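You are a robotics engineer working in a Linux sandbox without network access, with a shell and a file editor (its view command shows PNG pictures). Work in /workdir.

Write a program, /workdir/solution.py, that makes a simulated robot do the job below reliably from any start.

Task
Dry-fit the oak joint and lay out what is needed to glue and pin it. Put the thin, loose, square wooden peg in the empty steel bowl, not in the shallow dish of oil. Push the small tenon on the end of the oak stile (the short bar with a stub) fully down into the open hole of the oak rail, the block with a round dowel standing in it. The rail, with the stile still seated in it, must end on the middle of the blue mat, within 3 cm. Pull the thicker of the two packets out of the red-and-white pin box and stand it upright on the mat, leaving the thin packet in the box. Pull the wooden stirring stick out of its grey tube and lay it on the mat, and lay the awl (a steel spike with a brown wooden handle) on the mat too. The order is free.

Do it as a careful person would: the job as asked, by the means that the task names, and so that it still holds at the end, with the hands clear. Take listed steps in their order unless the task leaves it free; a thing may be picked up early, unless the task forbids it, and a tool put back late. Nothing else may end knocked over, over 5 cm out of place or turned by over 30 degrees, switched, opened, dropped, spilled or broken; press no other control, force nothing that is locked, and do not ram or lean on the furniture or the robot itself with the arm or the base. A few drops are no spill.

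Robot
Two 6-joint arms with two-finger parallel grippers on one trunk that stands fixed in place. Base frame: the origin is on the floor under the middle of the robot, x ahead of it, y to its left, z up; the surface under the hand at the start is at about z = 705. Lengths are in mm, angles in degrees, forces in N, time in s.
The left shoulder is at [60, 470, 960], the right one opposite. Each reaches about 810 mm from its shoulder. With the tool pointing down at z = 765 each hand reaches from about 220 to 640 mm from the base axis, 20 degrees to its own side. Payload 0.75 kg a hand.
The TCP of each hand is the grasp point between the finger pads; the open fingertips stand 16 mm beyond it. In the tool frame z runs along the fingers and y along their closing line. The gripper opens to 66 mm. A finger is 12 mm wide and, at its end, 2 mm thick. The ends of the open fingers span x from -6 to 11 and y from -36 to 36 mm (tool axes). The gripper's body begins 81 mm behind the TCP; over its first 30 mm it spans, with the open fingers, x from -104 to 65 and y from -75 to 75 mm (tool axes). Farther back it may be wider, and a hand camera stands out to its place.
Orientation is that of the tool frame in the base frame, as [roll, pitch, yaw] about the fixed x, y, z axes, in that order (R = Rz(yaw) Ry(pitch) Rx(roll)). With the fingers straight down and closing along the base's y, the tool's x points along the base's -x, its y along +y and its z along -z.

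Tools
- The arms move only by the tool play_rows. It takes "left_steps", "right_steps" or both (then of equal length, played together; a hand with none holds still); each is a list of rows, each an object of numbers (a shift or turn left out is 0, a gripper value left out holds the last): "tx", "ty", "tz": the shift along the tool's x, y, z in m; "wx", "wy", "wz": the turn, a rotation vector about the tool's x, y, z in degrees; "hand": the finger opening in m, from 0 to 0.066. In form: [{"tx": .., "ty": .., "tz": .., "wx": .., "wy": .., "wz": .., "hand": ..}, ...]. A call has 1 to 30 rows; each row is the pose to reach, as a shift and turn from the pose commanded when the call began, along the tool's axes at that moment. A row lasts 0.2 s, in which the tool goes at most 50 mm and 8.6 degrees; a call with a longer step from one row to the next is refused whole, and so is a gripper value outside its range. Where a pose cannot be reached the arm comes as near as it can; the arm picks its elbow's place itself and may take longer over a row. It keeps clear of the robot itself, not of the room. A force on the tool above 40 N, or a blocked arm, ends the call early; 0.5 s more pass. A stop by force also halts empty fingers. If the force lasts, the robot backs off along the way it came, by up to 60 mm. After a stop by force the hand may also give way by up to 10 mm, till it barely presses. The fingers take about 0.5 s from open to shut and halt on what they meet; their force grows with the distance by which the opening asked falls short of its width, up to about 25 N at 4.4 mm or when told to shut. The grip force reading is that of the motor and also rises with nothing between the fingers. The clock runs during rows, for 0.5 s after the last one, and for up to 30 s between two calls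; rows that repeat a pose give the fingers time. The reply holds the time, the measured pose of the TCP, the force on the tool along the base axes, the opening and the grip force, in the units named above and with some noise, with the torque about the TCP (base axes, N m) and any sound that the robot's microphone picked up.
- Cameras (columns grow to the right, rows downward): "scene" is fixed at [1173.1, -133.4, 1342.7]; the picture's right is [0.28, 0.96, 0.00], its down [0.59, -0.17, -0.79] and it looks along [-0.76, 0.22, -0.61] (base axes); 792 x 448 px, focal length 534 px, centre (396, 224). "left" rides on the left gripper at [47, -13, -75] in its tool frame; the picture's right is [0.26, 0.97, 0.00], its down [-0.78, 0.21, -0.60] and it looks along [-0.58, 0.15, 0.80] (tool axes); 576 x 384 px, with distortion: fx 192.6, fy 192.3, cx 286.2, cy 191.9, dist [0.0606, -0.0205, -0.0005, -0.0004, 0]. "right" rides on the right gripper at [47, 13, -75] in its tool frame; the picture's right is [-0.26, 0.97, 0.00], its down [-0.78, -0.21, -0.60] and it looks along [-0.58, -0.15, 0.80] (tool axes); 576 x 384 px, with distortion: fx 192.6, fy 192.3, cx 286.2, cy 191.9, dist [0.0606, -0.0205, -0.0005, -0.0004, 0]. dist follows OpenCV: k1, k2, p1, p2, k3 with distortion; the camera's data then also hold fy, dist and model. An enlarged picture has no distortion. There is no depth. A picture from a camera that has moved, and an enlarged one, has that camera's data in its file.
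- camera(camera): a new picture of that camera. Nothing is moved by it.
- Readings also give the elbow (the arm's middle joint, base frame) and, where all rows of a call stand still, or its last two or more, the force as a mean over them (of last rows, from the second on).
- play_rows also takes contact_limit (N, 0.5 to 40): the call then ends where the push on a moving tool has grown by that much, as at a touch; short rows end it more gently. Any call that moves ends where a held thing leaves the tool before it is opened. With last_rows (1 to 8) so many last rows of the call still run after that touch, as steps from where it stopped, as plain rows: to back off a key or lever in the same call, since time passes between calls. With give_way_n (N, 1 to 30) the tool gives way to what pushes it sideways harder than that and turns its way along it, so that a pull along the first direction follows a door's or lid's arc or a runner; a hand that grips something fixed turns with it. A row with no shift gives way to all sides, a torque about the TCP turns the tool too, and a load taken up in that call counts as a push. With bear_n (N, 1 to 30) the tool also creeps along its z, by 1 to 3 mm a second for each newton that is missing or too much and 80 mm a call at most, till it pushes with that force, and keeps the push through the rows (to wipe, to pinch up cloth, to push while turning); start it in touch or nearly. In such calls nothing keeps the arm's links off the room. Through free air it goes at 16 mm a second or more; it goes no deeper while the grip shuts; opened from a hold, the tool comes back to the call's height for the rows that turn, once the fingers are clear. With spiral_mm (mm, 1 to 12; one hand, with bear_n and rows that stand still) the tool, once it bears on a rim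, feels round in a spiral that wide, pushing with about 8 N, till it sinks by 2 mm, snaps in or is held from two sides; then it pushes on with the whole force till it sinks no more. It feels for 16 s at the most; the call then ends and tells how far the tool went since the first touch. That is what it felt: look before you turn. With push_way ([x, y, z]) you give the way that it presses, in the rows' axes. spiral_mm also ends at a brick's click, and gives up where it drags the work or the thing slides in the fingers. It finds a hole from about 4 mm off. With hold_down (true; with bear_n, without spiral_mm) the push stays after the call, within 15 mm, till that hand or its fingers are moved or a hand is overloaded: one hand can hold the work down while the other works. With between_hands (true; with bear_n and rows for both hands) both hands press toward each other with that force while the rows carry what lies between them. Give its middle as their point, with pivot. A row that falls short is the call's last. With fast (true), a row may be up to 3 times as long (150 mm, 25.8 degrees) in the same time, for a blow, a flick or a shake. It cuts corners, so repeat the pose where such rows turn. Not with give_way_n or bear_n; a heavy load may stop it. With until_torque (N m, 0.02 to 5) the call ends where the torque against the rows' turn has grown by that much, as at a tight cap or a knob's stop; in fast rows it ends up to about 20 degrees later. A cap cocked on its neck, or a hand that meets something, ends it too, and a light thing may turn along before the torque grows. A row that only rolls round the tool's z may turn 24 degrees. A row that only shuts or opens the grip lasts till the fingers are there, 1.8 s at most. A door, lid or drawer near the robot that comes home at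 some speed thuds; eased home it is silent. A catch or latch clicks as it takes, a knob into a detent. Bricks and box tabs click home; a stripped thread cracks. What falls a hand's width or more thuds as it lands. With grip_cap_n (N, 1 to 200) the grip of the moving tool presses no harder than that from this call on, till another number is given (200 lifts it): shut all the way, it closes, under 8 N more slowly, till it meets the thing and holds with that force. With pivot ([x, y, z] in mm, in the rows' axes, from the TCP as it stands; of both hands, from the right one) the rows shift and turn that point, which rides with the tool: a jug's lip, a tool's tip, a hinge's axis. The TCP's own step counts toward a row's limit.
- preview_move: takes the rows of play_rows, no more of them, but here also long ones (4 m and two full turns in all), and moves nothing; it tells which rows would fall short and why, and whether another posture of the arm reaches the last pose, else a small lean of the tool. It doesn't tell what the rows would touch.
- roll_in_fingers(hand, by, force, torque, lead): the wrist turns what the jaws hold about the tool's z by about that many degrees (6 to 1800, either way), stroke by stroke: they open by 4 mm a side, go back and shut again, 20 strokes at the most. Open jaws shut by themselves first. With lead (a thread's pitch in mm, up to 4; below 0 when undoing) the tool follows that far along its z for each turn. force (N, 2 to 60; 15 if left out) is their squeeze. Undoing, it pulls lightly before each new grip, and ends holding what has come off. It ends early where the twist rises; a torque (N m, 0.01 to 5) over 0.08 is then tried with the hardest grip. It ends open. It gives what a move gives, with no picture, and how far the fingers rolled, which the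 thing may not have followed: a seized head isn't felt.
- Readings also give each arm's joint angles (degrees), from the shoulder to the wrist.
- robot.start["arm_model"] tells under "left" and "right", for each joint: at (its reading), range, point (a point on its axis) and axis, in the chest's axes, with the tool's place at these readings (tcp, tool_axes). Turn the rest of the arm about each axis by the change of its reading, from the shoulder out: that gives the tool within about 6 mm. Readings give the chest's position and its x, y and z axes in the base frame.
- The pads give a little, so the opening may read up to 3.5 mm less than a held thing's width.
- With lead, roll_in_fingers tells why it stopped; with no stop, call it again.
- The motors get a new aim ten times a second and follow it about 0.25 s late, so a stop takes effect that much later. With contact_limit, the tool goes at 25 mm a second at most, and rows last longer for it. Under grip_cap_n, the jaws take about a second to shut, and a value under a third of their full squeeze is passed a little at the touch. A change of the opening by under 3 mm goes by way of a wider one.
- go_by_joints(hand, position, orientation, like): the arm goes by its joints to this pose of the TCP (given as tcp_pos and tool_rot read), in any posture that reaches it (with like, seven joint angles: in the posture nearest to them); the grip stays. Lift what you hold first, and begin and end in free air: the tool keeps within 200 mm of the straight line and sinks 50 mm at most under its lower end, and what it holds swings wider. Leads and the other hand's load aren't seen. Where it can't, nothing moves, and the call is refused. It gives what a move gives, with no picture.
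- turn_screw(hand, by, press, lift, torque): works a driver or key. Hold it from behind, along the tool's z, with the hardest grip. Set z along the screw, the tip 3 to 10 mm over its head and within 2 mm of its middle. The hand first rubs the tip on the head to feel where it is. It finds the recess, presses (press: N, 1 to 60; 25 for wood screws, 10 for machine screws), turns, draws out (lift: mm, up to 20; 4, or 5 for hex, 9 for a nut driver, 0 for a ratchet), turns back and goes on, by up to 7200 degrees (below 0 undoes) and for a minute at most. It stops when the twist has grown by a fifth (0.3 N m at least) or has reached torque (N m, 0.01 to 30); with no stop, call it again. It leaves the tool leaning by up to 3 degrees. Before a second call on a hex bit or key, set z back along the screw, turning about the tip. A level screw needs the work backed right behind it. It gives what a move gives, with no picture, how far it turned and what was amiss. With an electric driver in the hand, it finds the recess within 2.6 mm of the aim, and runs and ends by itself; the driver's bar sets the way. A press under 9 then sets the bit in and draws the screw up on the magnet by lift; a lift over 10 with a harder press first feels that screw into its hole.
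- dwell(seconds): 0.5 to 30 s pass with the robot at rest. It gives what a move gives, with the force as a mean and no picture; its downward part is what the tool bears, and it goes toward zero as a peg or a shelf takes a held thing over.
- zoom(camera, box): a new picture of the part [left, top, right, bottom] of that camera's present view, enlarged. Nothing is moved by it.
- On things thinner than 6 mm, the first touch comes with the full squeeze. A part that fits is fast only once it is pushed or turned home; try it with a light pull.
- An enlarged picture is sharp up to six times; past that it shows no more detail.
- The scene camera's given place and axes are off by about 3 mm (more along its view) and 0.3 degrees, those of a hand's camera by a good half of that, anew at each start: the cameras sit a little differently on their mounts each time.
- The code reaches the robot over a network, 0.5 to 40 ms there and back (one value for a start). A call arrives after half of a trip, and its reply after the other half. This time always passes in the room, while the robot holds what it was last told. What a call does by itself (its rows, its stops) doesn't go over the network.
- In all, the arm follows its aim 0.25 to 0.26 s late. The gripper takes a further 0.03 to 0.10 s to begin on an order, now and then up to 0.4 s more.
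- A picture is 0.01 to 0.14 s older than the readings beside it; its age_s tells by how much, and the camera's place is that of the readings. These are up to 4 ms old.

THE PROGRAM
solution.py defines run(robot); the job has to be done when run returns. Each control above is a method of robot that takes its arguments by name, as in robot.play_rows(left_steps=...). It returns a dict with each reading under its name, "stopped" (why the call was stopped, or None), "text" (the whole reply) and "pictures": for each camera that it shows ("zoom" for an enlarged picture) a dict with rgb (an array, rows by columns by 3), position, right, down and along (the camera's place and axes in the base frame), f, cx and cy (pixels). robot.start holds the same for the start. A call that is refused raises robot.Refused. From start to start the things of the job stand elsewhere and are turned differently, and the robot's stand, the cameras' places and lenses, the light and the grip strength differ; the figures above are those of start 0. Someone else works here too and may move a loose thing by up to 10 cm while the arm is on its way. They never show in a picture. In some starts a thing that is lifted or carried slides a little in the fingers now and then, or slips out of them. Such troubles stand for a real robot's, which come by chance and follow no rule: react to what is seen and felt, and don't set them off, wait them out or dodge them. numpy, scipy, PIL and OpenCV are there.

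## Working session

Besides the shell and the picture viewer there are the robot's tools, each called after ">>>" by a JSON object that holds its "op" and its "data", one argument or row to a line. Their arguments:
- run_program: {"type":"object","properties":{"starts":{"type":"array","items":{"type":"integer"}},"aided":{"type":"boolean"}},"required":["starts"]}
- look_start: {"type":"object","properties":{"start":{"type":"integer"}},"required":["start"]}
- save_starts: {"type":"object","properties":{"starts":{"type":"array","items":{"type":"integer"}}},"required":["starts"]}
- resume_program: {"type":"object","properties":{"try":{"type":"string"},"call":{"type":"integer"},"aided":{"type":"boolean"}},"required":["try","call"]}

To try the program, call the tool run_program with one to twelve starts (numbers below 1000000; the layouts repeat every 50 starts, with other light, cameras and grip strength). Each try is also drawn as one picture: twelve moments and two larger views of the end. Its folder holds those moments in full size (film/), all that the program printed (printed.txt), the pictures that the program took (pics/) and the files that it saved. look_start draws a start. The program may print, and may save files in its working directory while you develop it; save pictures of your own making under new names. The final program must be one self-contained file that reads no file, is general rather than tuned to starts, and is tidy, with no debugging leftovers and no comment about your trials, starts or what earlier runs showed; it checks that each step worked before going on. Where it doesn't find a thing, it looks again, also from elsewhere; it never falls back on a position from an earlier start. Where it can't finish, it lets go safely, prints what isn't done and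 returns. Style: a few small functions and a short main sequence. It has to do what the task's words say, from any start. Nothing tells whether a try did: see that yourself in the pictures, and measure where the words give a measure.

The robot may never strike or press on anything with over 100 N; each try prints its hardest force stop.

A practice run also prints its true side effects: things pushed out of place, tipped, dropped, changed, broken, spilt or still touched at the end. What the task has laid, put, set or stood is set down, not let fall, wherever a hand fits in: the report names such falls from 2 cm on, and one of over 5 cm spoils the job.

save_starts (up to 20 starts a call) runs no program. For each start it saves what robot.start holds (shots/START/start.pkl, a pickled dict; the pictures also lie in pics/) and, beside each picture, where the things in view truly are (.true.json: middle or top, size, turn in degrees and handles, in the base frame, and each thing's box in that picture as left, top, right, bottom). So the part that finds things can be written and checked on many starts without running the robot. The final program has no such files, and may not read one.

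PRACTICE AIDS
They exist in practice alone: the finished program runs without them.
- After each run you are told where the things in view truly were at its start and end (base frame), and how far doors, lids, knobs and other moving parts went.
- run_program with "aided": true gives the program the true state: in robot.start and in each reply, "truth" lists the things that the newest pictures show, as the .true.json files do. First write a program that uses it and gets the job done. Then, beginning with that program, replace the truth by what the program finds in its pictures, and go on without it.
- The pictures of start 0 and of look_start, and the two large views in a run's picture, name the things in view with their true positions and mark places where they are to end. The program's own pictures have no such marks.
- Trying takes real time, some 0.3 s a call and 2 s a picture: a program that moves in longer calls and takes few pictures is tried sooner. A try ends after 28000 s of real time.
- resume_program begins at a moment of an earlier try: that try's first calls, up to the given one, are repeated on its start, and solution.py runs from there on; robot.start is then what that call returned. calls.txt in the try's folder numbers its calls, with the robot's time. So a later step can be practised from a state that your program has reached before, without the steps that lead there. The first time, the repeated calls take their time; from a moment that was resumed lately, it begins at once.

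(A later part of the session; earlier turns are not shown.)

View /workdir/pics/z.png

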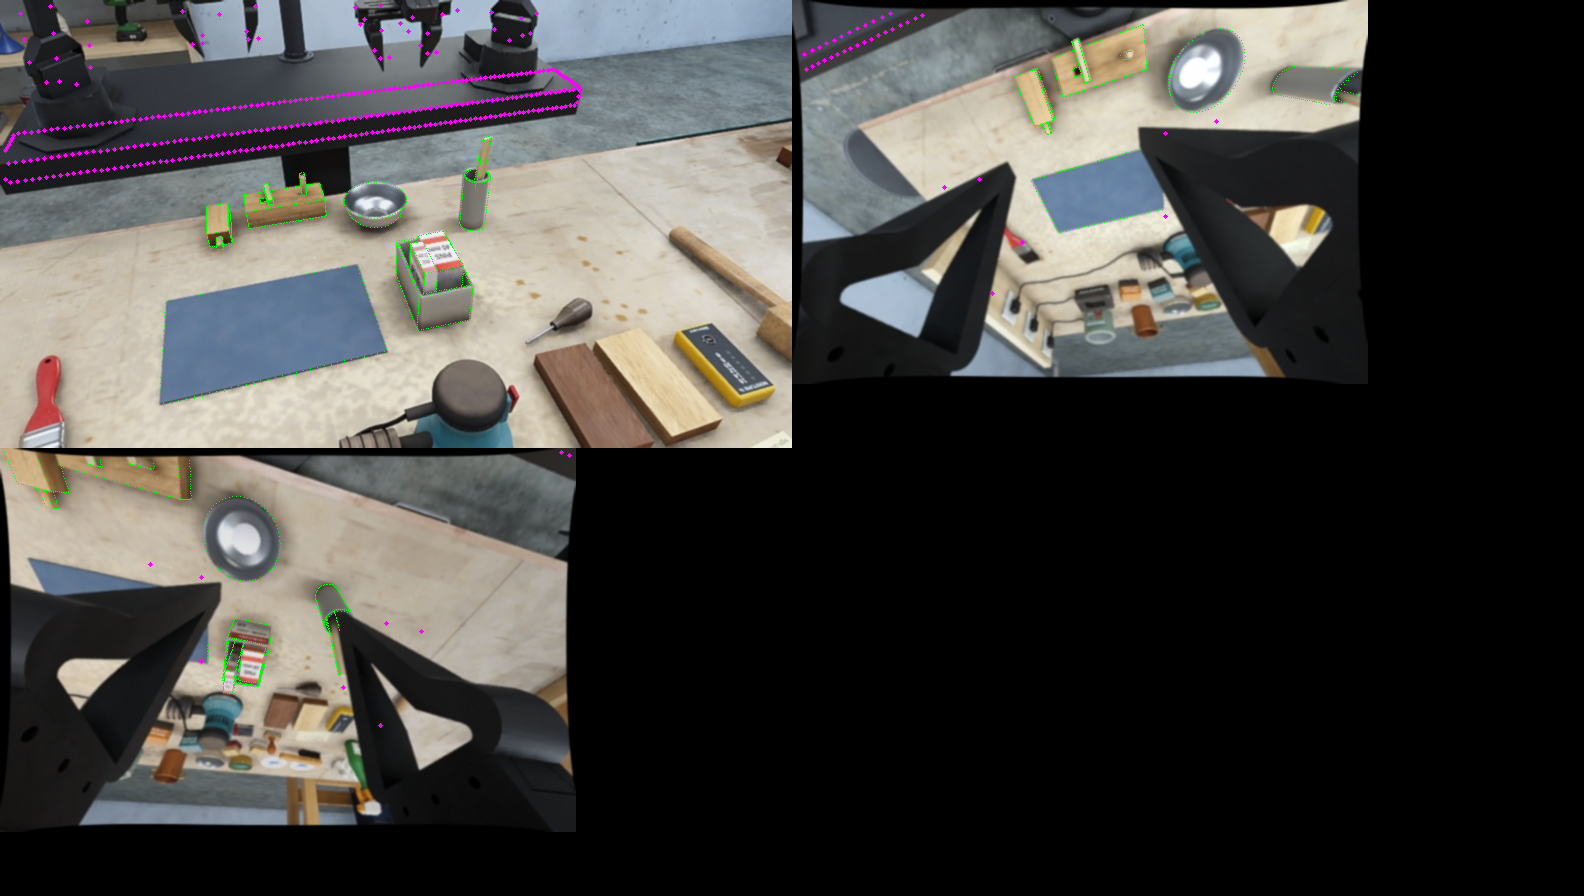

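```bash
cd /workdir; ls; ls src dev runs; wc -l src/*.py dev/*.py; cat src/s1_geometry.py
```

```text
dev
pics
runs
shots
solution.py
src
start0
summ.py
summ2.py
dev:
S.py
a1.py
a2.py
a3.py
a4.py
a5.py
a6.py
a7.py
b1.py
common.py
p1.py
p2.py
plib.py
tools.py
vis0.py

runs:
003_start0
004_start0
005_start1

src:
s1_geometry.py
s2_vision.py
s3_world.py
  238 src/s1_geometry.py
  185 src/s2_vision.py
  239 src/s3_world.py
  662 dev/S.py
   20 dev/a1.py
   28 dev/a2.py
   30 dev/a3.py
   39 dev/a4.py
   21 dev/a5.py
   30 dev/a6.py
   26 dev/a7.py
   19 dev/b1.py
   20 dev/common.py
   17 dev/p1.py
   29 dev/p2.py
   65 dev/plib.py
   16 dev/tools.py
  154 dev/vis0.py
 1838 total
"""Dry-fit the oak joint and lay out the pin packet, the stirring stick and the awl.

The things are found by matching their shapes to the camera pictures. One Kalman filter
holds their poses together with the errors of the arms and cameras, so that every look
also calibrates the robot. Grips, set-down places and paths are chosen by reach and
clearance. Lengths are in mm, angles in degrees, poses are 4 x 4 matrices in the base frame.
"""
from functools import lru_cache

import cv2
import numpy as np
from numpy.linalg import inv, norm
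from scipy.spatial import ConvexHull
from scipy.spatial.transform import Rotation

TABLE = 705.0
SIDES = ("left", "right")


class Setback(Exception):
    """A step did not work out; the thing has to be looked for and tried again."""


# ---------------------------------------------------------------- poses

def shift(x=0.0, y=0.0, z=0.0):
    offset = np.stack(np.broadcast_arrays(x, y, z), -1)
    pose = np.tile(np.eye(4), offset.shape[:-1] + (1, 1))
    pose[..., :3, 3] = offset
    return pose


def turn(axis, angle):
    i, j = {"x": (1, 2), "y": (2, 0), "z": (0, 1)}[axis]
    angle = np.radians(angle)
    pose = np.tile(np.eye(4), np.shape(angle) + (1, 1))
    pose[..., i, i] = pose[..., j, j] = np.cos(angle)
    pose[..., j, i], pose[..., i, j] = np.sin(angle), -np.sin(angle)
    return pose


def twist(six):
    """The pose given by a shift and a rotation vector."""
    six = np.asarray(six, float)
    pose = shift(*np.moveaxis(six[..., :3], -1, 0))
    pose[..., :3, :3] = Rotation.from_rotvec(six[..., 3:], degrees=True).as_matrix()
    return pose


def between(a, b):
    """The shift and rotation vector, in the axes of pose a, that lead to pose b."""
    step = inv(a) @ b
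    spin = Rotation.from_matrix(step[..., :3, :3]).as_rotvec(degrees=True)
    return np.concatenate([step[..., :3, 3], spin], -1)


def apply(pose, points):
    return points @ np.swapaxes(pose[..., :3, :3], -1, -2) + pose[..., None, :3, 3]


def chain(*groups):
    """All products of one pose out of each group."""
    poses = np.eye(4)[None]
    for group in groups:
        poses = (poses[:, None] @ np.reshape(group, (1, -1, 4, 4))).reshape(-1, 4, 4)
    return poses


def span(low, high, step):
    return np.arange(low, high + step / 2, step)


def grid(xs, ys, zs=0.0):
    return shift(*np.meshgrid(xs, ys, zs)).reshape(-1, 4, 4)


def heading(pose):
    return np.degrees(np.arctan2(pose[..., 1, 0], pose[..., 0, 0]))


# ---------------------------------------------------------------- shapes

def block(length, width, height, at=(0, 0, 0)):
    signs = np.array([[x, y, z] for x in (-1, 1) for y in (-1, 1) for z in (-1, 1)])
    return signs * [length, width, height] / 2 + at


def lathe(profile, axis="z", at=(0, 0, 0), sides=24):
    """The corners of a round body; the profile lists (place on the axis, radius)."""
    angles = np.arange(sides) * 2 * np.pi / sides
    points = np.array([[r * np.cos(a), r * np.sin(a), h] for h, r in profile for a in angles])
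    return (points if axis == "z" else points[:, [2, 0, 1]]) + at


class Shape:
    """A union of convex parts, with points along its edges and on its skin."""

    def __init__(self, *parts, spacing=4.0, open_top=False):
        self.open_top, self.corners, self.planes = open_top, np.vstack(parts), []
        self.centre = (self.corners.min(0) + self.corners.max(0)) / 2
        self.radius = norm(self.corners - self.centre, axis=1).max()
        edges, skin, rng = [], [], np.random.default_rng(0)
        for points in parts:
            hull = ConvexHull(points)
            self.planes.append(np.unique(hull.equations.round(4), axis=0))
            for i, (face, normal) in enumerate(zip(points[hull.simplices], hull.equations[:, :3])):
                area = norm(np.cross(face[1] - face[0], face[2] - face[0])) / 2
                if not (open_top and abs(normal[2]) > 0.99 and face[0, 2] > 0):
                    skin.append(rng.dirichlet([1, 1, 1], int(area / spacing ** 2 + rng.random())) @ face)
                for k, j in enumerate(hull.neighbors[i]):
                    (a, b), other = np.delete(face, k, 0), hull.equations[j, :3]
                    count = round(norm(b - a) / spacing)
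                    if j > i and normal @ other < 0.9999:
                        edges += [np.r_[a + (b - a) * (n + 0.5) / count, (b - a) / norm(b - a), normal, other]
                                  for n in range(count)]
        self.edge, self.along, *self.normals = np.split(np.array(edges), 4, axis=1)
        self.skin = rng.permutation(np.vstack(skin))

    def outline(self, eyes):
        """For each eye (in the shape's axes), which edge points lie on a contour or a sharp edge."""
        one, two = (eyes @ n.T > (self.edge * n).sum(1) for n in self.normals)
        return (one != two) | (one & ((self.normals[0] * self.normals[1]).sum(1) < 0.5))

    def hit(self, eye, rays):
        """How many ray lengths from the eye each ray meets the shape, or infinity."""
        found = np.full(len(rays), np.inf)
        aside = norm(np.cross(self.centre - eye, rays), axis=1) / norm(rays, axis=1)
        near = np.flatnonzero(aside < self.radius)
        for planes in self.planes:
            rate = rays[near] @ planes[:, :3].T
            reach = -(planes[:, :3] @ eye + planes[:, 3] + 0.2) / np.where(rate == 0, 1e-9, rate)
            entries = np.where(rate < 0, reach, -np.inf)
            first, last = entries.max(1), np.where(rate < 0, np.inf, reach).min(1)
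            meets = (first > 0) & (first < last)
            if self.open_top:
                first = np.where(planes[entries.argmax(1), 2] > 0.99, last, first)
            found[near] = np.minimum(found[near], np.where(meets, first, np.inf))
        return found

    def distance(self, points):
        """The least distance of the points from the shape, negative inside, at most 30."""
        box = (points > self.corners.min(0) - 30) & (points < self.corners.max(0) + 30)
        points = points[box.all(1)]
        return min((points @ p[:, :3].T + p[:, 3]).max(1).min(initial=30) for p in self.planes)


SHAPES = {
    "mat": Shape(block(320, 200, 4), spacing=10),
    "rail": Shape(block(150, 60, 40), block(12, 12, 0.02, (-40, 0, 20)),
                  lathe([(20, 5), (66, 5)], at=(40, 0, 0), sides=10), spacing=3),
    "stile": Shape(block(90, 40, 30, (-12.5, 0, 0)), block(25, 10, 10, (45, 0, 0)), spacing=3),
    "bowl": Shape(lathe([(-23, 25), (-13, 43), (0, 52.5), (23, 60)], sides=36), spacing=5, open_top=True),
    "box": Shape(block(130, 85, 75), block(124, 79, 0.02, (0, 0, 37.5)), open_top=True),
    "packet": Shape(block(90, 44, 86)),
    "thin packet": Shape(block(70, 20, 108)),
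    "tube": Shape(lathe([(-55, 24), (55, 24)]), lathe([(54.98, 21), (55, 21)]), open_top=True),
    "stick": Shape(block(200, 16, 6)),
    "awl": Shape(lathe([(-65, 6), (-60, 13), (-50, 18.5), (-25, 18), (0, 8.5)], "x"),
                 lathe([(0, 8.5), (10, 8)], "x"), lathe([(10, 2.5), (65, 2.5)], "x", sides=8), spacing=3),
    "peg": Shape(block(60, 10, 10), spacing=2),
}
BEAM, BEAM_POSE = Shape(block(120, 1200, 40), spacing=12), shift(110, 0, 813)
LINK = Shape(block(340, 70, 70, (150, 0, 0)), spacing=50)
MORTISE = shift(-40, 0, 20)
TENON_LENGTH, TENON_TIP = 25.0, 57.5
SEATS = chain(MORTISE, turn("z", span(0, 270, 90)), shift(z=TENON_TIP - TENON_LENGTH), turn("y", 90))


@lru_cache(maxsize=None)
def hand_shape(gap):
    """The gripper in the tool's axes, with the fingers that far apart."""
    sections = [(16, -6, 9, 2), (-45, -29, 31, 28), (-68, -24, 24, 28)]
    fingers = [np.array([[x, side * (gap / 2 + y), z] for z, left, right, thick in sections
                         for x in (left, right) for y in (0, thick)]) for side in (-1, 1)]
    return Shape(*fingers, block(66, 150, 36, (0, 0, -84)), block(44, 44, 26, (50, 0, -77)),
                 block(76, 46, 50, (-68, 0, -104)), block(70, 70, 130, (0, 0, -165)), spacing=50)


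def resting(name):
    """The ways in which a thing can lie, as poses over the point of the surface beneath it."""
    rolls = {"peg": span(0, 270, 90), "stile": span(0, 270, 90), "stick": span(0, 180, 180),
             "awl": span(0, 345, 15)}.get(name, np.zeros(1))
    poses = turn("y", -1.5 if name == "awl" else 0) @ turn("x", rolls)
    return shift(z=-apply(poses, SHAPES[name].corners)[..., 2].min(1)) @ poses


# ---------------------------------------------------------------- arm kinematics

UPPER_ARM, FOREARM, HAND_LENGTH, ELBOW_OFFSET = 305.9, 300.0, 199.7, 11.31
JOINT_LOW = np.array([-170, -95, 24, -168, 10, -168])
JOINT_HIGH = np.array([170, 68.5, 170, 168, 120, 168])


def shoulder(side):
    return np.array([60, 470 if side == "left" else -470, 960])


def links(side, joints):
    """The poses of the upper arm, the forearm and the tool."""
    q, sign = np.moveaxis(joints, -1, 0), -1 if side == "left" else 1
    upper = shift(*shoulder(side)) @ turn("z", sign * q[0]) @ turn("y", q[1] + ELBOW_OFFSET - 90)
    fore = upper @ shift(UPPER_ARM) @ turn("y", q[2] - ELBOW_OFFSET)
    wrist = fore @ shift(FOREARM) @ turn("x", sign * q[3]) @ turn("y", q[4]) @ turn("x", sign * q[5])
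    return upper, fore, wrist @ shift(HAND_LENGTH) @ turn("y", 90)


def forward(side, joints):
    return links(side, joints)[2]


def backward(side, poses):
    """The joint angles, elbow up and wrist bent forward, that give the tool poses."""
    sign = -1 if side == "left" else 1
    x, y, z = np.moveaxis(poses[..., :3, 3] - HAND_LENGTH * poses[..., :3, 2] - shoulder(side), -1, 0)
    far, swing = np.sqrt(x * x + y * y + z * z), np.degrees(np.arctan2(y, x))

    def corner(a, b, opposite):
        return np.degrees(np.arccos(np.clip((a * a + b * b - opposite ** 2) / (2 * a * b), -1, 1)))

    bend = 180 - corner(UPPER_ARM, FOREARM, far)
    dip = np.degrees(np.arctan2(-z, np.hypot(x, y))) - corner(UPPER_ARM, far, FOREARM)
    m = turn("y", -dip - bend) @ turn("z", -swing) @ poses @ turn("y", -90)
    wrist = np.degrees([np.arctan2(m[..., 1, 0], -m[..., 2, 0]), np.arccos(np.clip(m[..., 0, 0], -1, 1)),
                        np.arctan2(m[..., 0, 1], m[..., 0, 2])])
    return np.stack([sign * swing, dip + 90 - ELBOW_OFFSET, bend + ELBOW_OFFSET,
                     sign * wrist[0], wrist[1], sign * wrist[2]], -1)


def leeway(joints):
    """The degrees left to the nearest joint limit, negative beyond it."""
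    return np.minimum(joints - JOINT_LOW, JOINT_HIGH - joints).min(-1)


def tool_pose(point, yaw=0.0, lean=0.0):
    """Fingers down, their tips swung out by lean toward the direction yaw."""
    return shift(*point) @ turn("z", yaw) @ turn("y", 180 - lean)
```

```bash
cd /workdir; cat src/s2_vision.py; cat src/s3_world.py
```

```text
# ---------------------------------------------------------------- pictures

# Colours as ranges of (lightness, red against blue, magenta against green), in logarithms
# and relative to the bench top, which takes out the light and the camera's colour cast.
BENCH = [(-0.35, -0.07, -0.04), (0.25, 0.09, 0.04)]
BLUE = [(-1.2, -0.85, -0.05), (-0.1, -0.35, 0.15)]
OAK = [(-1.3, 0.2, -0.17), (0.2, 0.65, -0.02)]
PALE = [(-0.7, 0.03, -0.16), (0.4, 0.3, -0.045)]
STEEL = [(-1.2, -0.42, 0.01), (0.6, -0.15, 0.13)]
GREY = [(-1.2, -0.26, -0.03), (-0.22, 0.03, 0.07)]
BROWN = [(-1.5, -0.08, 0.0), (-0.3, 0.28, 0.11)]
WHITE = [(-0.5, -0.35, 0.01), (0.6, -0.1, 0.13)]
RED = [(-1.4, -0.1, 0.14), (0.3, 1.6, 1.3)]
COLOURS = {"mat": [BLUE], "rail": [OAK], "stile": [OAK], "bowl": [STEEL, GREY], "box": [GREY, WHITE, RED],
           "packet": [GREY, WHITE, RED], "thin packet": [GREY, WHITE, RED], "tube": [GREY],
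           "stick": [PALE], "awl": [BROWN], "peg": [PALE], "free": [BENCH, BLUE]}


class View:
    """One picture without distortion, and the pose of its camera."""

    def __init__(self, camera, picture, benches):
        self.camera, self.masks, rgb = camera, {}, picture["rgb"]
        self.focal = np.array([picture["f"], picture.get("fy", picture["f"])])
        self.middle = np.array([picture["cx"], picture["cy"]]) - 0.5
        self.size = np.array(rgb.shape[1::-1])
        self.valid = np.ones(rgb.shape[:2], np.uint8)
        if "dist" in picture:
            lens = np.vstack([np.c_[np.diag(self.focal), self.middle], [0, 0, 1]]), np.array(picture["dist"], float)
            rgb, self.valid = cv2.undistort(rgb, *lens), cv2.undistort(self.valid, *lens)
        self.valid = cv2.erode(self.valid, np.ones((9, 9)), borderValue=0) > 0
        self.given = shift(*picture["position"])
        axes = np.c_[picture["right"], picture["down"], picture["along"]]
        self.given[:3, :3] = Rotation.from_matrix(axes).as_matrix()
        self.pose, self.bodies = self.given, []
        smooth = cv2.GaussianBlur(rgb.astype(np.float32), (0, 0), 0.8)
        self.lab = cv2.cvtColor(smooth / 255, cv2.COLOR_RGB2Lab) * np.float32([1, 1.5, 1.5])
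        self.tone = np.log(smooth + 8) @ np.float32([[1 / 3, 1, 1], [1 / 3, 0, -2], [1 / 3, -1, 1]])
        if camera not in benches:
            benches[camera] = self.bench_tone()
        self.tone -= benches[camera]

    def bench_tone(self):
        pixels, inside = self.pixels(grid(span(280, 720, 12), span(-400, 450, 12), TABLE)[:, :3, 3])
        tones = self.tone[pixels][inside]
        return np.median(tones[tones[:, 0] > np.percentile(tones[:, 0], 50)], axis=0)

    def project(self, points):
        """The picture coordinates and the depth of points of the room."""
        local = (points - self.pose[:3, 3]) @ self.pose[:3, :3]
        depth = np.maximum(local[..., 2], 1)
        return local[..., :2] / depth[..., None] * self.focal + self.middle, depth

    def index(self, spots):
        spots = np.clip(spots + 0.5, 0, self.size - 1).astype(int)
        return spots[..., 1], spots[..., 0]

    def pixels(self, points, cover=None):
        """Where the points fall, and whether they are in the picture and not behind the cover."""
        spots, depth = self.project(points)
        rows, columns = self.index(spots)
        seen = self.valid[rows, columns]
        if cover is not None:
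            seen &= depth < cover[rows // 3, columns // 3] + 3
        return (rows, columns), seen

    def first_hit(self, bodies, rays):
        """How far along the rays from the camera the first of the (shape, pose) bodies lies."""
        return np.min([shape.hit(apply(inv(pose), self.pose[None, :3, 3])[0], rays @ pose[:3, :3])
                       for shape, pose in bodies], axis=0)

    def cover(self, bodies):
        """A coarse depth picture of the bodies and the robot."""
        spots = np.stack(np.meshgrid(*(np.arange(1, n + 2, 3) for n in self.size)), -1)
        rays = np.c_[(spots.reshape(-1, 2) - self.middle) / self.focal, np.ones(spots[..., 0].size)]
        return self.first_hit(bodies + self.bodies, rays @ self.pose[:3, :3].T).reshape(spots.shape[:2])

    def colour(self, name):
        """For each pixel, how well it suits the thing's colours, from 0 to 1."""
        if name not in self.masks:
            off = [(np.maximum(low - self.tone, self.tone - high) / [0.15, 0.05, 0.025]).max(-1)
                   for low, high in np.float32(COLOURS[name])]
            self.masks[name] = np.clip(1 - np.min(off, axis=0), 0, 1)
        return self.masks[name]

    def across(self, points, along):
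        """The picture coordinates of edge points, the unit vectors across the edge, and the depth."""
        spots, depth = self.project(points)
        tangent = self.project(points + along)[0] - spots
        return spots, tangent[:, ::-1] * [1, -1] / (norm(tangent, axis=1, keepdims=True) + 1e-9), depth

    def colour_evidence(self, name, poses, cover, count=40):
        """Per pose: the share of the skin that shows the right colour, and the share in sight."""
        pixels, seen = self.pixels(apply(poses, SHAPES[name].skin[:count]), cover)
        return np.array([(self.colour(name)[pixels] * seen).mean(1), seen.mean(1)])

    def edge_evidence(self, name, poses, cover, slack):
        """Per pose: the share of the outline with an edge within slack, and the share in sight."""
        shape, eyes = SHAPES[name], apply(inv(poses), self.pose[None, :3, 3])[:, 0]
        every = 1 if slack < 3 else 3
        which, point = np.nonzero(shape.outline(eyes)[:, ::every])
        point, axes = point * every, poses[which, :3, :3]
        points = np.einsum("nij,nj->ni", axes, shape.edge[point]) + poses[which, :3, 3]
        spots, across, depth = self.across(points, np.einsum("nij,nj->ni", axes, shape.along[point]))
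        reach = across * np.maximum(slack * self.focal[0] / depth, 1.3)[:, None]
        step_across, step_along = (norm(self.lab[self.index(spots + r)] - self.lab[self.index(spots - r)], axis=1)
                                   for r in (reach, reach[:, ::-1] * [1, -1]))
        seen = self.pixels(points, cover)[1]
        strength = np.tanh(np.maximum(step_across - step_along, 0) / 8) * seen
        sums = [np.bincount(which, w, len(poses)) for w in (strength, seen, None)]
        return np.array(sums[:2]) / np.maximum(sums[2], 1)

    def edge_offsets(self, name, pose, bodies, reach):
        """For the visible outline: pixels to the nearest edge, their slope by the pose, and a weight."""
        shape, eye = SHAPES[name], self.pose[:3, 3]
        keep = shape.outline(apply(inv(pose), eye[None]))[0]
        points, along = apply(pose, shape.edge[keep]), shape.along[keep] @ pose[:3, :3].T
        keep = self.pixels(points)[1] & (self.first_hit(bodies + self.bodies, points - eye) > 0.995)
        if keep.sum() < 5:
            return np.zeros(0), np.zeros((0, 6)), np.zeros(0)
        points = points[keep]
        spots, across, depth = self.across(points, along[keep])
        steps = span(-reach - 1.5, reach + 1.5, 0.5)
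        lines = spots[:, None] + across[:, None] * steps[:, None]
        colours = sum(cv2.remap(self.lab, np.float32(lines + k * across[:, None, ::-1] * [1, -1]), None,
                                cv2.INTER_LINEAR, borderMode=cv2.BORDER_REPLICATE) for k in (-1.5, 0, 1.5)) / 3
        change = norm(colours[:, 4:] - colours[:, :-4], axis=2)
        before, here, after, steps = change[:, :-2], change[:, 1:-1], change[:, 2:], steps[3:-3]
        merit = (here >= after) * (here > before) * np.tanh(here / 12) * np.exp(-(steps / reach) ** 2)
        best = np.arange(len(points)), merit.argmax(1)
        offsets = steps[best[1]] + (before - after)[best] / np.minimum(before + after - 2 * here, -1e-6)[best] / 4
        slope = np.stack([((self.project(points + 0.01 * axis)[0] - spots) * across).sum(1) * 100
                          for axis in pose[:3, :3].T], 1)
        slope = np.c_[slope, np.radians(np.cross(apply(inv(pose), points), slope))]
        return offsets, slope, np.tanh(here[best] / 8) ** 2 * (merit[best] > 0)


def support(name, poses, views, covers, slack):
    """How well the views bear out each pose of a thing, from 0 to 1, and how much they show."""
    colour = sum(v.colour_evidence(name, poses, c) for v, c in zip(views, covers))
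    edges = sum(v.edge_evidence(name, poses, c, slack) for v, c in zip(views, covers))
    return np.sqrt(colour[0] / (colour[1] + 0.03)) * edges[0] / (edges[1] + 0.1), edges[1]


def climb(merit, start, spread, rounds=((1, 4), (0.6, 2.5), (0.3, 1.5), (0.12, 1)), count=150, freedoms=6):
    """Random search round a pose, ever closer, for the best merit(poses, slack)."""
    rng = np.random.default_rng(0)
    for scale, slack in rounds:
        poses = np.concatenate([start[None], spread(start, rng.normal(size=(count, freedoms)) * scale)])
        merits = merit(poses, slack)
        start = poses[merits.argmax()]
    return merits.max(), start


def level_spread(size):
    """Scatter poses over the surface that they rest on."""
    def spread(pose, noise):
        centre = shift(*pose[:3, 3])
        return centre @ twist(noise * [size, size, 0, 0, 0, size]) @ inv(centre) @ pose
    return spread


def free_spread(size):
    return lambda pose, noise: pose @ twist(noise * size)


def upright_spread(pose, noise):
    """Scatter the poses of the stick, keeping the height of its top."""
    return pose @ twist(noise * [0.3, 2, 2, 8, 2, 2])


def best_pose(name, poses, views, covers, spread):
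    """The pose near one of the given ones that the views support best, with its support."""
    def merit(candidates, slack):
        return support(name, candidates, views, covers, slack)[0]

    colour = sum(v.colour_evidence(name, poses, c, 16) for v, c in zip(views, covers))
    poses = poses[np.argsort(-colour[0] / (colour[1] + 0.1))[:2500]]
    poses, results = poses[np.argsort(-merit(poses, 4))], []
    while len(poses) and len(results) < 5:
        results.append(climb(merit, poses[0], spread))
        poses = poses[(norm(poses[:, :3, 3] - poses[0, :3, 3], axis=1) > 12) | (poses[:, :3, 0] @ poses[0, :3, 0] < 0.9)]
    return max(results, key=lambda result: result[0])


# ---------------------------------------------------------------- what is known

# Standard deviations of the errors that the filter estimates.
SCENE_ERROR = [2.5, 2.5, 4, 0.25, 0.25, 0.25]
JOINT_ERROR = [0.9, 0.8, 1.2, 2.5, 2.0, 2.8]
SAG_ERROR = [0.4, 0.4, 0.4]
MOUNT_ERROR = [1.3, 1.3, 1.8, 0.15, 0.15, 0.15]
PLAY_ERROR = np.array([0.7, 0.7, 0.7, 0.25, 0.25, 0.25])
ON_SURFACE = [3, 3, 0.3, 0.2, 0.2, 3]
LEANING = [3, 3, 0.5, 2, 2, 5]
IN_FINGERS = [3, 0.5, 3, 0.7, 4, 0.7]
FOUND, STILL_THERE, WELL_SHOWN = 0.5, 0.36, 0.3


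class World:
    """The poses of the things and the errors of the arms and cameras, with their covariance."""

    def __init__(self, robot):
        self.robot, self.benches, self.things, self.views = robot, {}, {}, []
        arm = np.r_[JOINT_ERROR, SAG_ERROR, MOUNT_ERROR, PLAY_ERROR]
        errors = {"scene": SCENE_ERROR, "left": arm, "right": arm, **dict.fromkeys(SHAPES, ON_SURFACE)}
        ends = np.cumsum([len(e) for e in errors.values()])
        self.slots = {name: np.arange(end - len(e), end) for (name, e), end in zip(errors.items(), ends)}
        self.state, self.covariance = np.zeros(ends[-1]), np.diag(np.concatenate(list(errors.values())) ** 2)
        self.read(robot.start)
        first = {camera: View(camera, picture, self.benches) for camera, picture in robot.start["pictures"].items()}
        self.mounts = {side: inv(self.tool[side]) @ first[side].given for side in SIDES}

    def read(self, reply):
        """Take over the arms' readings from a reply."""
        self.reply = reply
        self.joints = {side: np.delete(reply[side + "_joint angles"], 2) for side in SIDES}
        self.gap = {side: reply[side + "_finger_gap"] for side in SIDES}
        self.tool = {side: shift(*reply[side + "_tcp_pos"]) for side in SIDES}
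        for side in SIDES:
            self.tool[side][:3, :3] = Rotation.from_euler("xyz", reply[side + "_tool_rot"], degrees=True).as_matrix()

    def hand_error(self, side, joints, state=None):
        """The step from the tool's pose as it is read to its true pose."""
        error = (self.state if state is None else state)[..., self.slots[side]]
        dips = np.radians([joints[1] - 80, joints[1] + joints[2] - 90, joints[1] + joints[2] + joints[4] - 90])
        true = joints + error[..., :6]
        true[..., [1, 2, 4]] += error[..., 6:9] * np.cos(dips)
        return inv(forward(side, joints)) @ forward(side, true) @ twist(error[..., 15:])

    def pose(self, name, state=None):
        """The pose of a hand or a thing, for one state of the filter or many."""
        state = self.state if state is None else state
        if name in SIDES:
            return self.tool[name] @ self.hand_error(name, self.joints[name], state)
        carrier, pose = self.things[name]
        centre = shift(*pose[:3, 3])
        pose = centre @ twist(state[..., self.slots[name]]) @ inv(centre) @ pose
        return pose if carrier is None else self.pose(carrier, state) @ pose

    def camera_pose(self, view, state):
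        error = state[..., self.slots[view.camera]]
        if view.camera == "scene":
            return view.given @ twist(error)
        return self.pose(view.camera, state) @ self.mounts[view.camera] @ twist(error[..., 9:15])

    def carrier(self, name):
        return self.things[name][0]

    def put(self, name, pose, error=ON_SURFACE, carrier=None):
        """Believe a thing to be at the pose, riding on a hand or on another thing if given."""
        slot = self.slots[name]
        self.things[name] = carrier, pose if carrier is None else inv(self.pose(carrier)) @ pose
        self.state[slot] = self.covariance[slot] = self.covariance[:, slot] = 0
        self.covariance[slot, slot] = np.square(error)

    def forget(self, name):
        for rider in [other for other in self.things if self.carrier(other) == name]:
            self.forget(rider)
        self.things.pop(name, None)

    def loosen(self, side, keep):
        """Let what is known of a hand's play fade, as it does when the arm moves."""
        slot = self.slots[side][15:]
        self.state[slot] *= keep
        self.covariance[slot] *= keep
        self.covariance[:, slot] *= keep
        self.covariance[slot, slot] += PLAY_ERROR ** 2 * (1 - keep ** 2)

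    def bodies(self, *without):
        return [(SHAPES[name], self.pose(name)) for name in self.things if name not in without]

    def arm_bodies(self, side):
        upper, fore, _ = links(side, self.joints[side])
        return [(LINK, upper), (LINK, fore), (hand_shape(round(self.gap[side])), self.pose(side))]

    def look(self, camera, points=None):
        """Take a picture, enlarged round the points if given, and learn from it."""
        box = None if points is None else self.zoom_box(camera, points)
        reply = self.robot.camera(camera=camera) if box is None else self.robot.zoom(camera=camera, box=box)
        view = View(camera, next(iter(reply["pictures"].values())), self.benches)
        if camera in SIDES:
            self.tool[camera] = view.given @ inv(self.mounts[camera])
        self.views.append(view)
        self.learn(view)
        return view

    def zoom_box(self, camera, points):
        """The part of a camera's view round the points; None if they aren't in it."""
        picture = self.robot.start["pictures"][camera]
        view = View(camera, picture, self.benches)
        view.pose = self.camera_pose(view, self.state)
        spots = view.project(points)[0]
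        low, high = np.clip(spots.min(0), 0, view.size), np.clip(spots.max(0), 0, view.size)
        half = view.size / 2 * np.clip(((high - low) / view.size).max(), 1 / 6, 1)
        middle = np.clip((low + high) / 2, half, view.size - half)
        return [int(v) for v in np.r_[middle - half, middle + half]] if (high > low).all() else None

    def aim(self, view):
        view.pose = self.camera_pose(view, self.state)
        view.bodies = self.arm_bodies("left") + self.arm_bodies("right") + [(BEAM, BEAM_POSE)]

    def learn(self, view):
        """Correct the filter by a new picture, and forget the things that it shows to be gone."""
        prior = self.state.copy()
        self.aim(view)
        self.align(view)
        view.support = {name: self.check(name, view) for name in self.things}
        for name, (score, shown) in view.support.items():
            if shown > WELL_SHOWN and score < STILL_THERE and name in self.things and self.carrier(name) not in SIDES:
                self.forget(name)
        self.refine([view], [name for name in self.things if view.support[name][0] > STILL_THERE], prior)

    def check(self, name, view):
        cover = view.cover(self.bodies(name))
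        score, shown = support(name, self.pose(name)[None], [view], [cover], 2.5)
        return score[0] * (shown[0] + 0.1) / max(shown[0], 0.1), shown[0]

    def align(self, view):
        """Bring the camera's pose near enough for the outlines to be fitted."""
        slot, names = self.slots[view.camera], [name for name in self.things if self.carrier(name) is None]
        root, cover = np.linalg.cholesky(self.covariance[np.ix_(slot, slot)]), view.cover([])

        def spread(state, noise):
            states = np.tile(state, (len(noise), 1))
            states[:, slot] += noise @ root.T
            return states

        def merit(states, slack):
            moves = view.pose @ inv(self.camera_pose(view, states))
            total = np.zeros(len(states))
            for name in names:
                score, shown = support(name, moves @ self.pose(name), [view], [cover], slack)
                total += score * shown * SHAPES[name].radius
            return total

        scatter = spread(self.state, np.random.default_rng(0).normal(size=(50, len(slot))))
        doubt = norm(between(view.pose, self.camera_pose(view, scatter))[:, 3:], axis=1).mean()
        if names and view.camera in SIDES and doubt > 0.8:
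            rounds = (1.2, 12), (0.6, 7), (0.35, 4), (0.2, 3), (0.1, 2)
            self.state = climb(merit, self.state, spread, rounds, 400, len(slot))[1]
            self.aim(view)

    def refine(self, views, names, prior):
        """Fit the outlines of the things to the views: an iterated, outlier-proof filter step."""
        unit = np.eye(len(self.state))
        for name in names:
            self.covariance[self.slots[name], self.slots[name]] += np.square([0.2, 0.2, 0.05, 0.03, 0.03, 0.15])
        for reach in (6, 4, 3, 2, 2):
            parts, probes = [], self.state + np.vstack([0 * self.state, 0.01 * unit])
            for view in views:
                self.aim(view)
                camera, bodies = inv(self.camera_pose(view, probes)), self.bodies()
                for name in names:
                    offsets, slope, weight = view.edge_offsets(name, self.pose(name), bodies, reach)
                    seen = camera @ self.pose(name, probes)
                    parts.append((offsets, slope @ between(seen[0], seen[1:]).T * 100, weight))
            if not parts:
                self.state = prior
                return
            offsets, slope, weight = (np.concatenate(p) for p in zip(*parts))
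            step = 0 * self.state
            for scale in reach / np.arange(1, 5):
                weighted = slope.T * weight / (1 + ((offsets - slope @ step) / scale) ** 2) / 5
                system = unit + self.covariance @ weighted @ slope
                step = np.linalg.solve(system, self.covariance @ weighted @ offsets + prior - self.state)
            self.state = self.state + step
        covariance = np.linalg.solve(system, self.covariance)
        self.covariance = (covariance + covariance.T) / 2
        for view in views:
            self.aim(view)

    def height(self, points):
        """The height of the bench or the mat under the points."""
        if "mat" not in self.things:
            return np.full(len(points), TABLE)
        on_mat = (abs(apply(inv(self.pose("mat")), points)[:, :2]) < [160, 100]).all(1)
        return TABLE + 4.0 * on_mat

    def lying(self, name):
        """The poses in which a thing may lie anywhere on the bench, where its colour shows."""
        rest = resting(name)[:2 if name == "stile" else 1]
        spots = grid(span(190, 820, 6), span(-450, 480, 6), TABLE)
        spots[:, 2, 3] = self.height(spots[:, :3, 3])
        fits = sum(view.colour_evidence(name, spots @ shift(z=rest[0, 2, 3]) @ np.diag([0, 0, 0, 1]), None, 1)
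                   for view in self.views)
        spots = spots[np.argsort(-fits[0] / (fits[1] + 0.3))[:3000]]
        full_turn = {"bowl": 0, "tube": 0, "rail": 350, "stile": 350, "awl": 350}.get(name, 175)
        return chain(spots, turn("z", span(0, full_turn, 5 if name in ("mat", "stick") else 10)), rest)

    def places(self, name):
        """Where to search for a thing, the likeliest first: (poses, how they may vary, error)."""
        def within(holder, length, width, height, yaws):
            spots = grid(span(-length, length, 3), span(-width, width, 3), height)
            return chain(self.pose(holder), spots, turn("z", yaws)), level_spread(3), ON_SURFACE

        if name == "peg" and "rail" in self.things:
            yield within("rail", 72, 27, 25, span(0, 170, 10))
        if name == "peg" and "bowl" in self.things:
            yield within("bowl", 21, 21, -13, span(0, 170, 10))[0], free_spread(3), LEANING
        if name in ("packet", "thin packet") and "box" in self.things:
            yield within("box", 30, 30, SHAPES[name].corners[:, 2].max() - 33.5, span(-10, 10, 5))
        if name == "stile" and "rail" in self.things:
            yield self.pose("rail") @ SEATS, free_spread(1), LEANING
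        if name == "stick" and "tube" in self.things:
            leans = chain(turn("z", span(0, 350, 10)), turn("y", span(0, 12, 3)), turn("z", span(0, 165, 15)))
            yield chain(self.pose("tube") @ shift(z=-20), grid(span(-6, 6, 6), span(-6, 6, 6)), leans,
                        shift(z=68) @ turn("y", 90)), upright_spread, LEANING
        yield self.lying(name), level_spread(3), ON_SURFACE

    def find(self, name):
        """Search the present views for a thing; tell whether it is known now."""
        if name in self.things:
            return True
        covers = [view.cover(self.bodies()) for view in self.views]
        for poses, spread, error in self.places(name):
            score, pose = best_pose(name, poses, self.views, covers, spread)
            if score > FOUND:
                self.put(name, pose, error)
                self.refine(self.views[-1:], [name], self.state)
                return True
        return False
```

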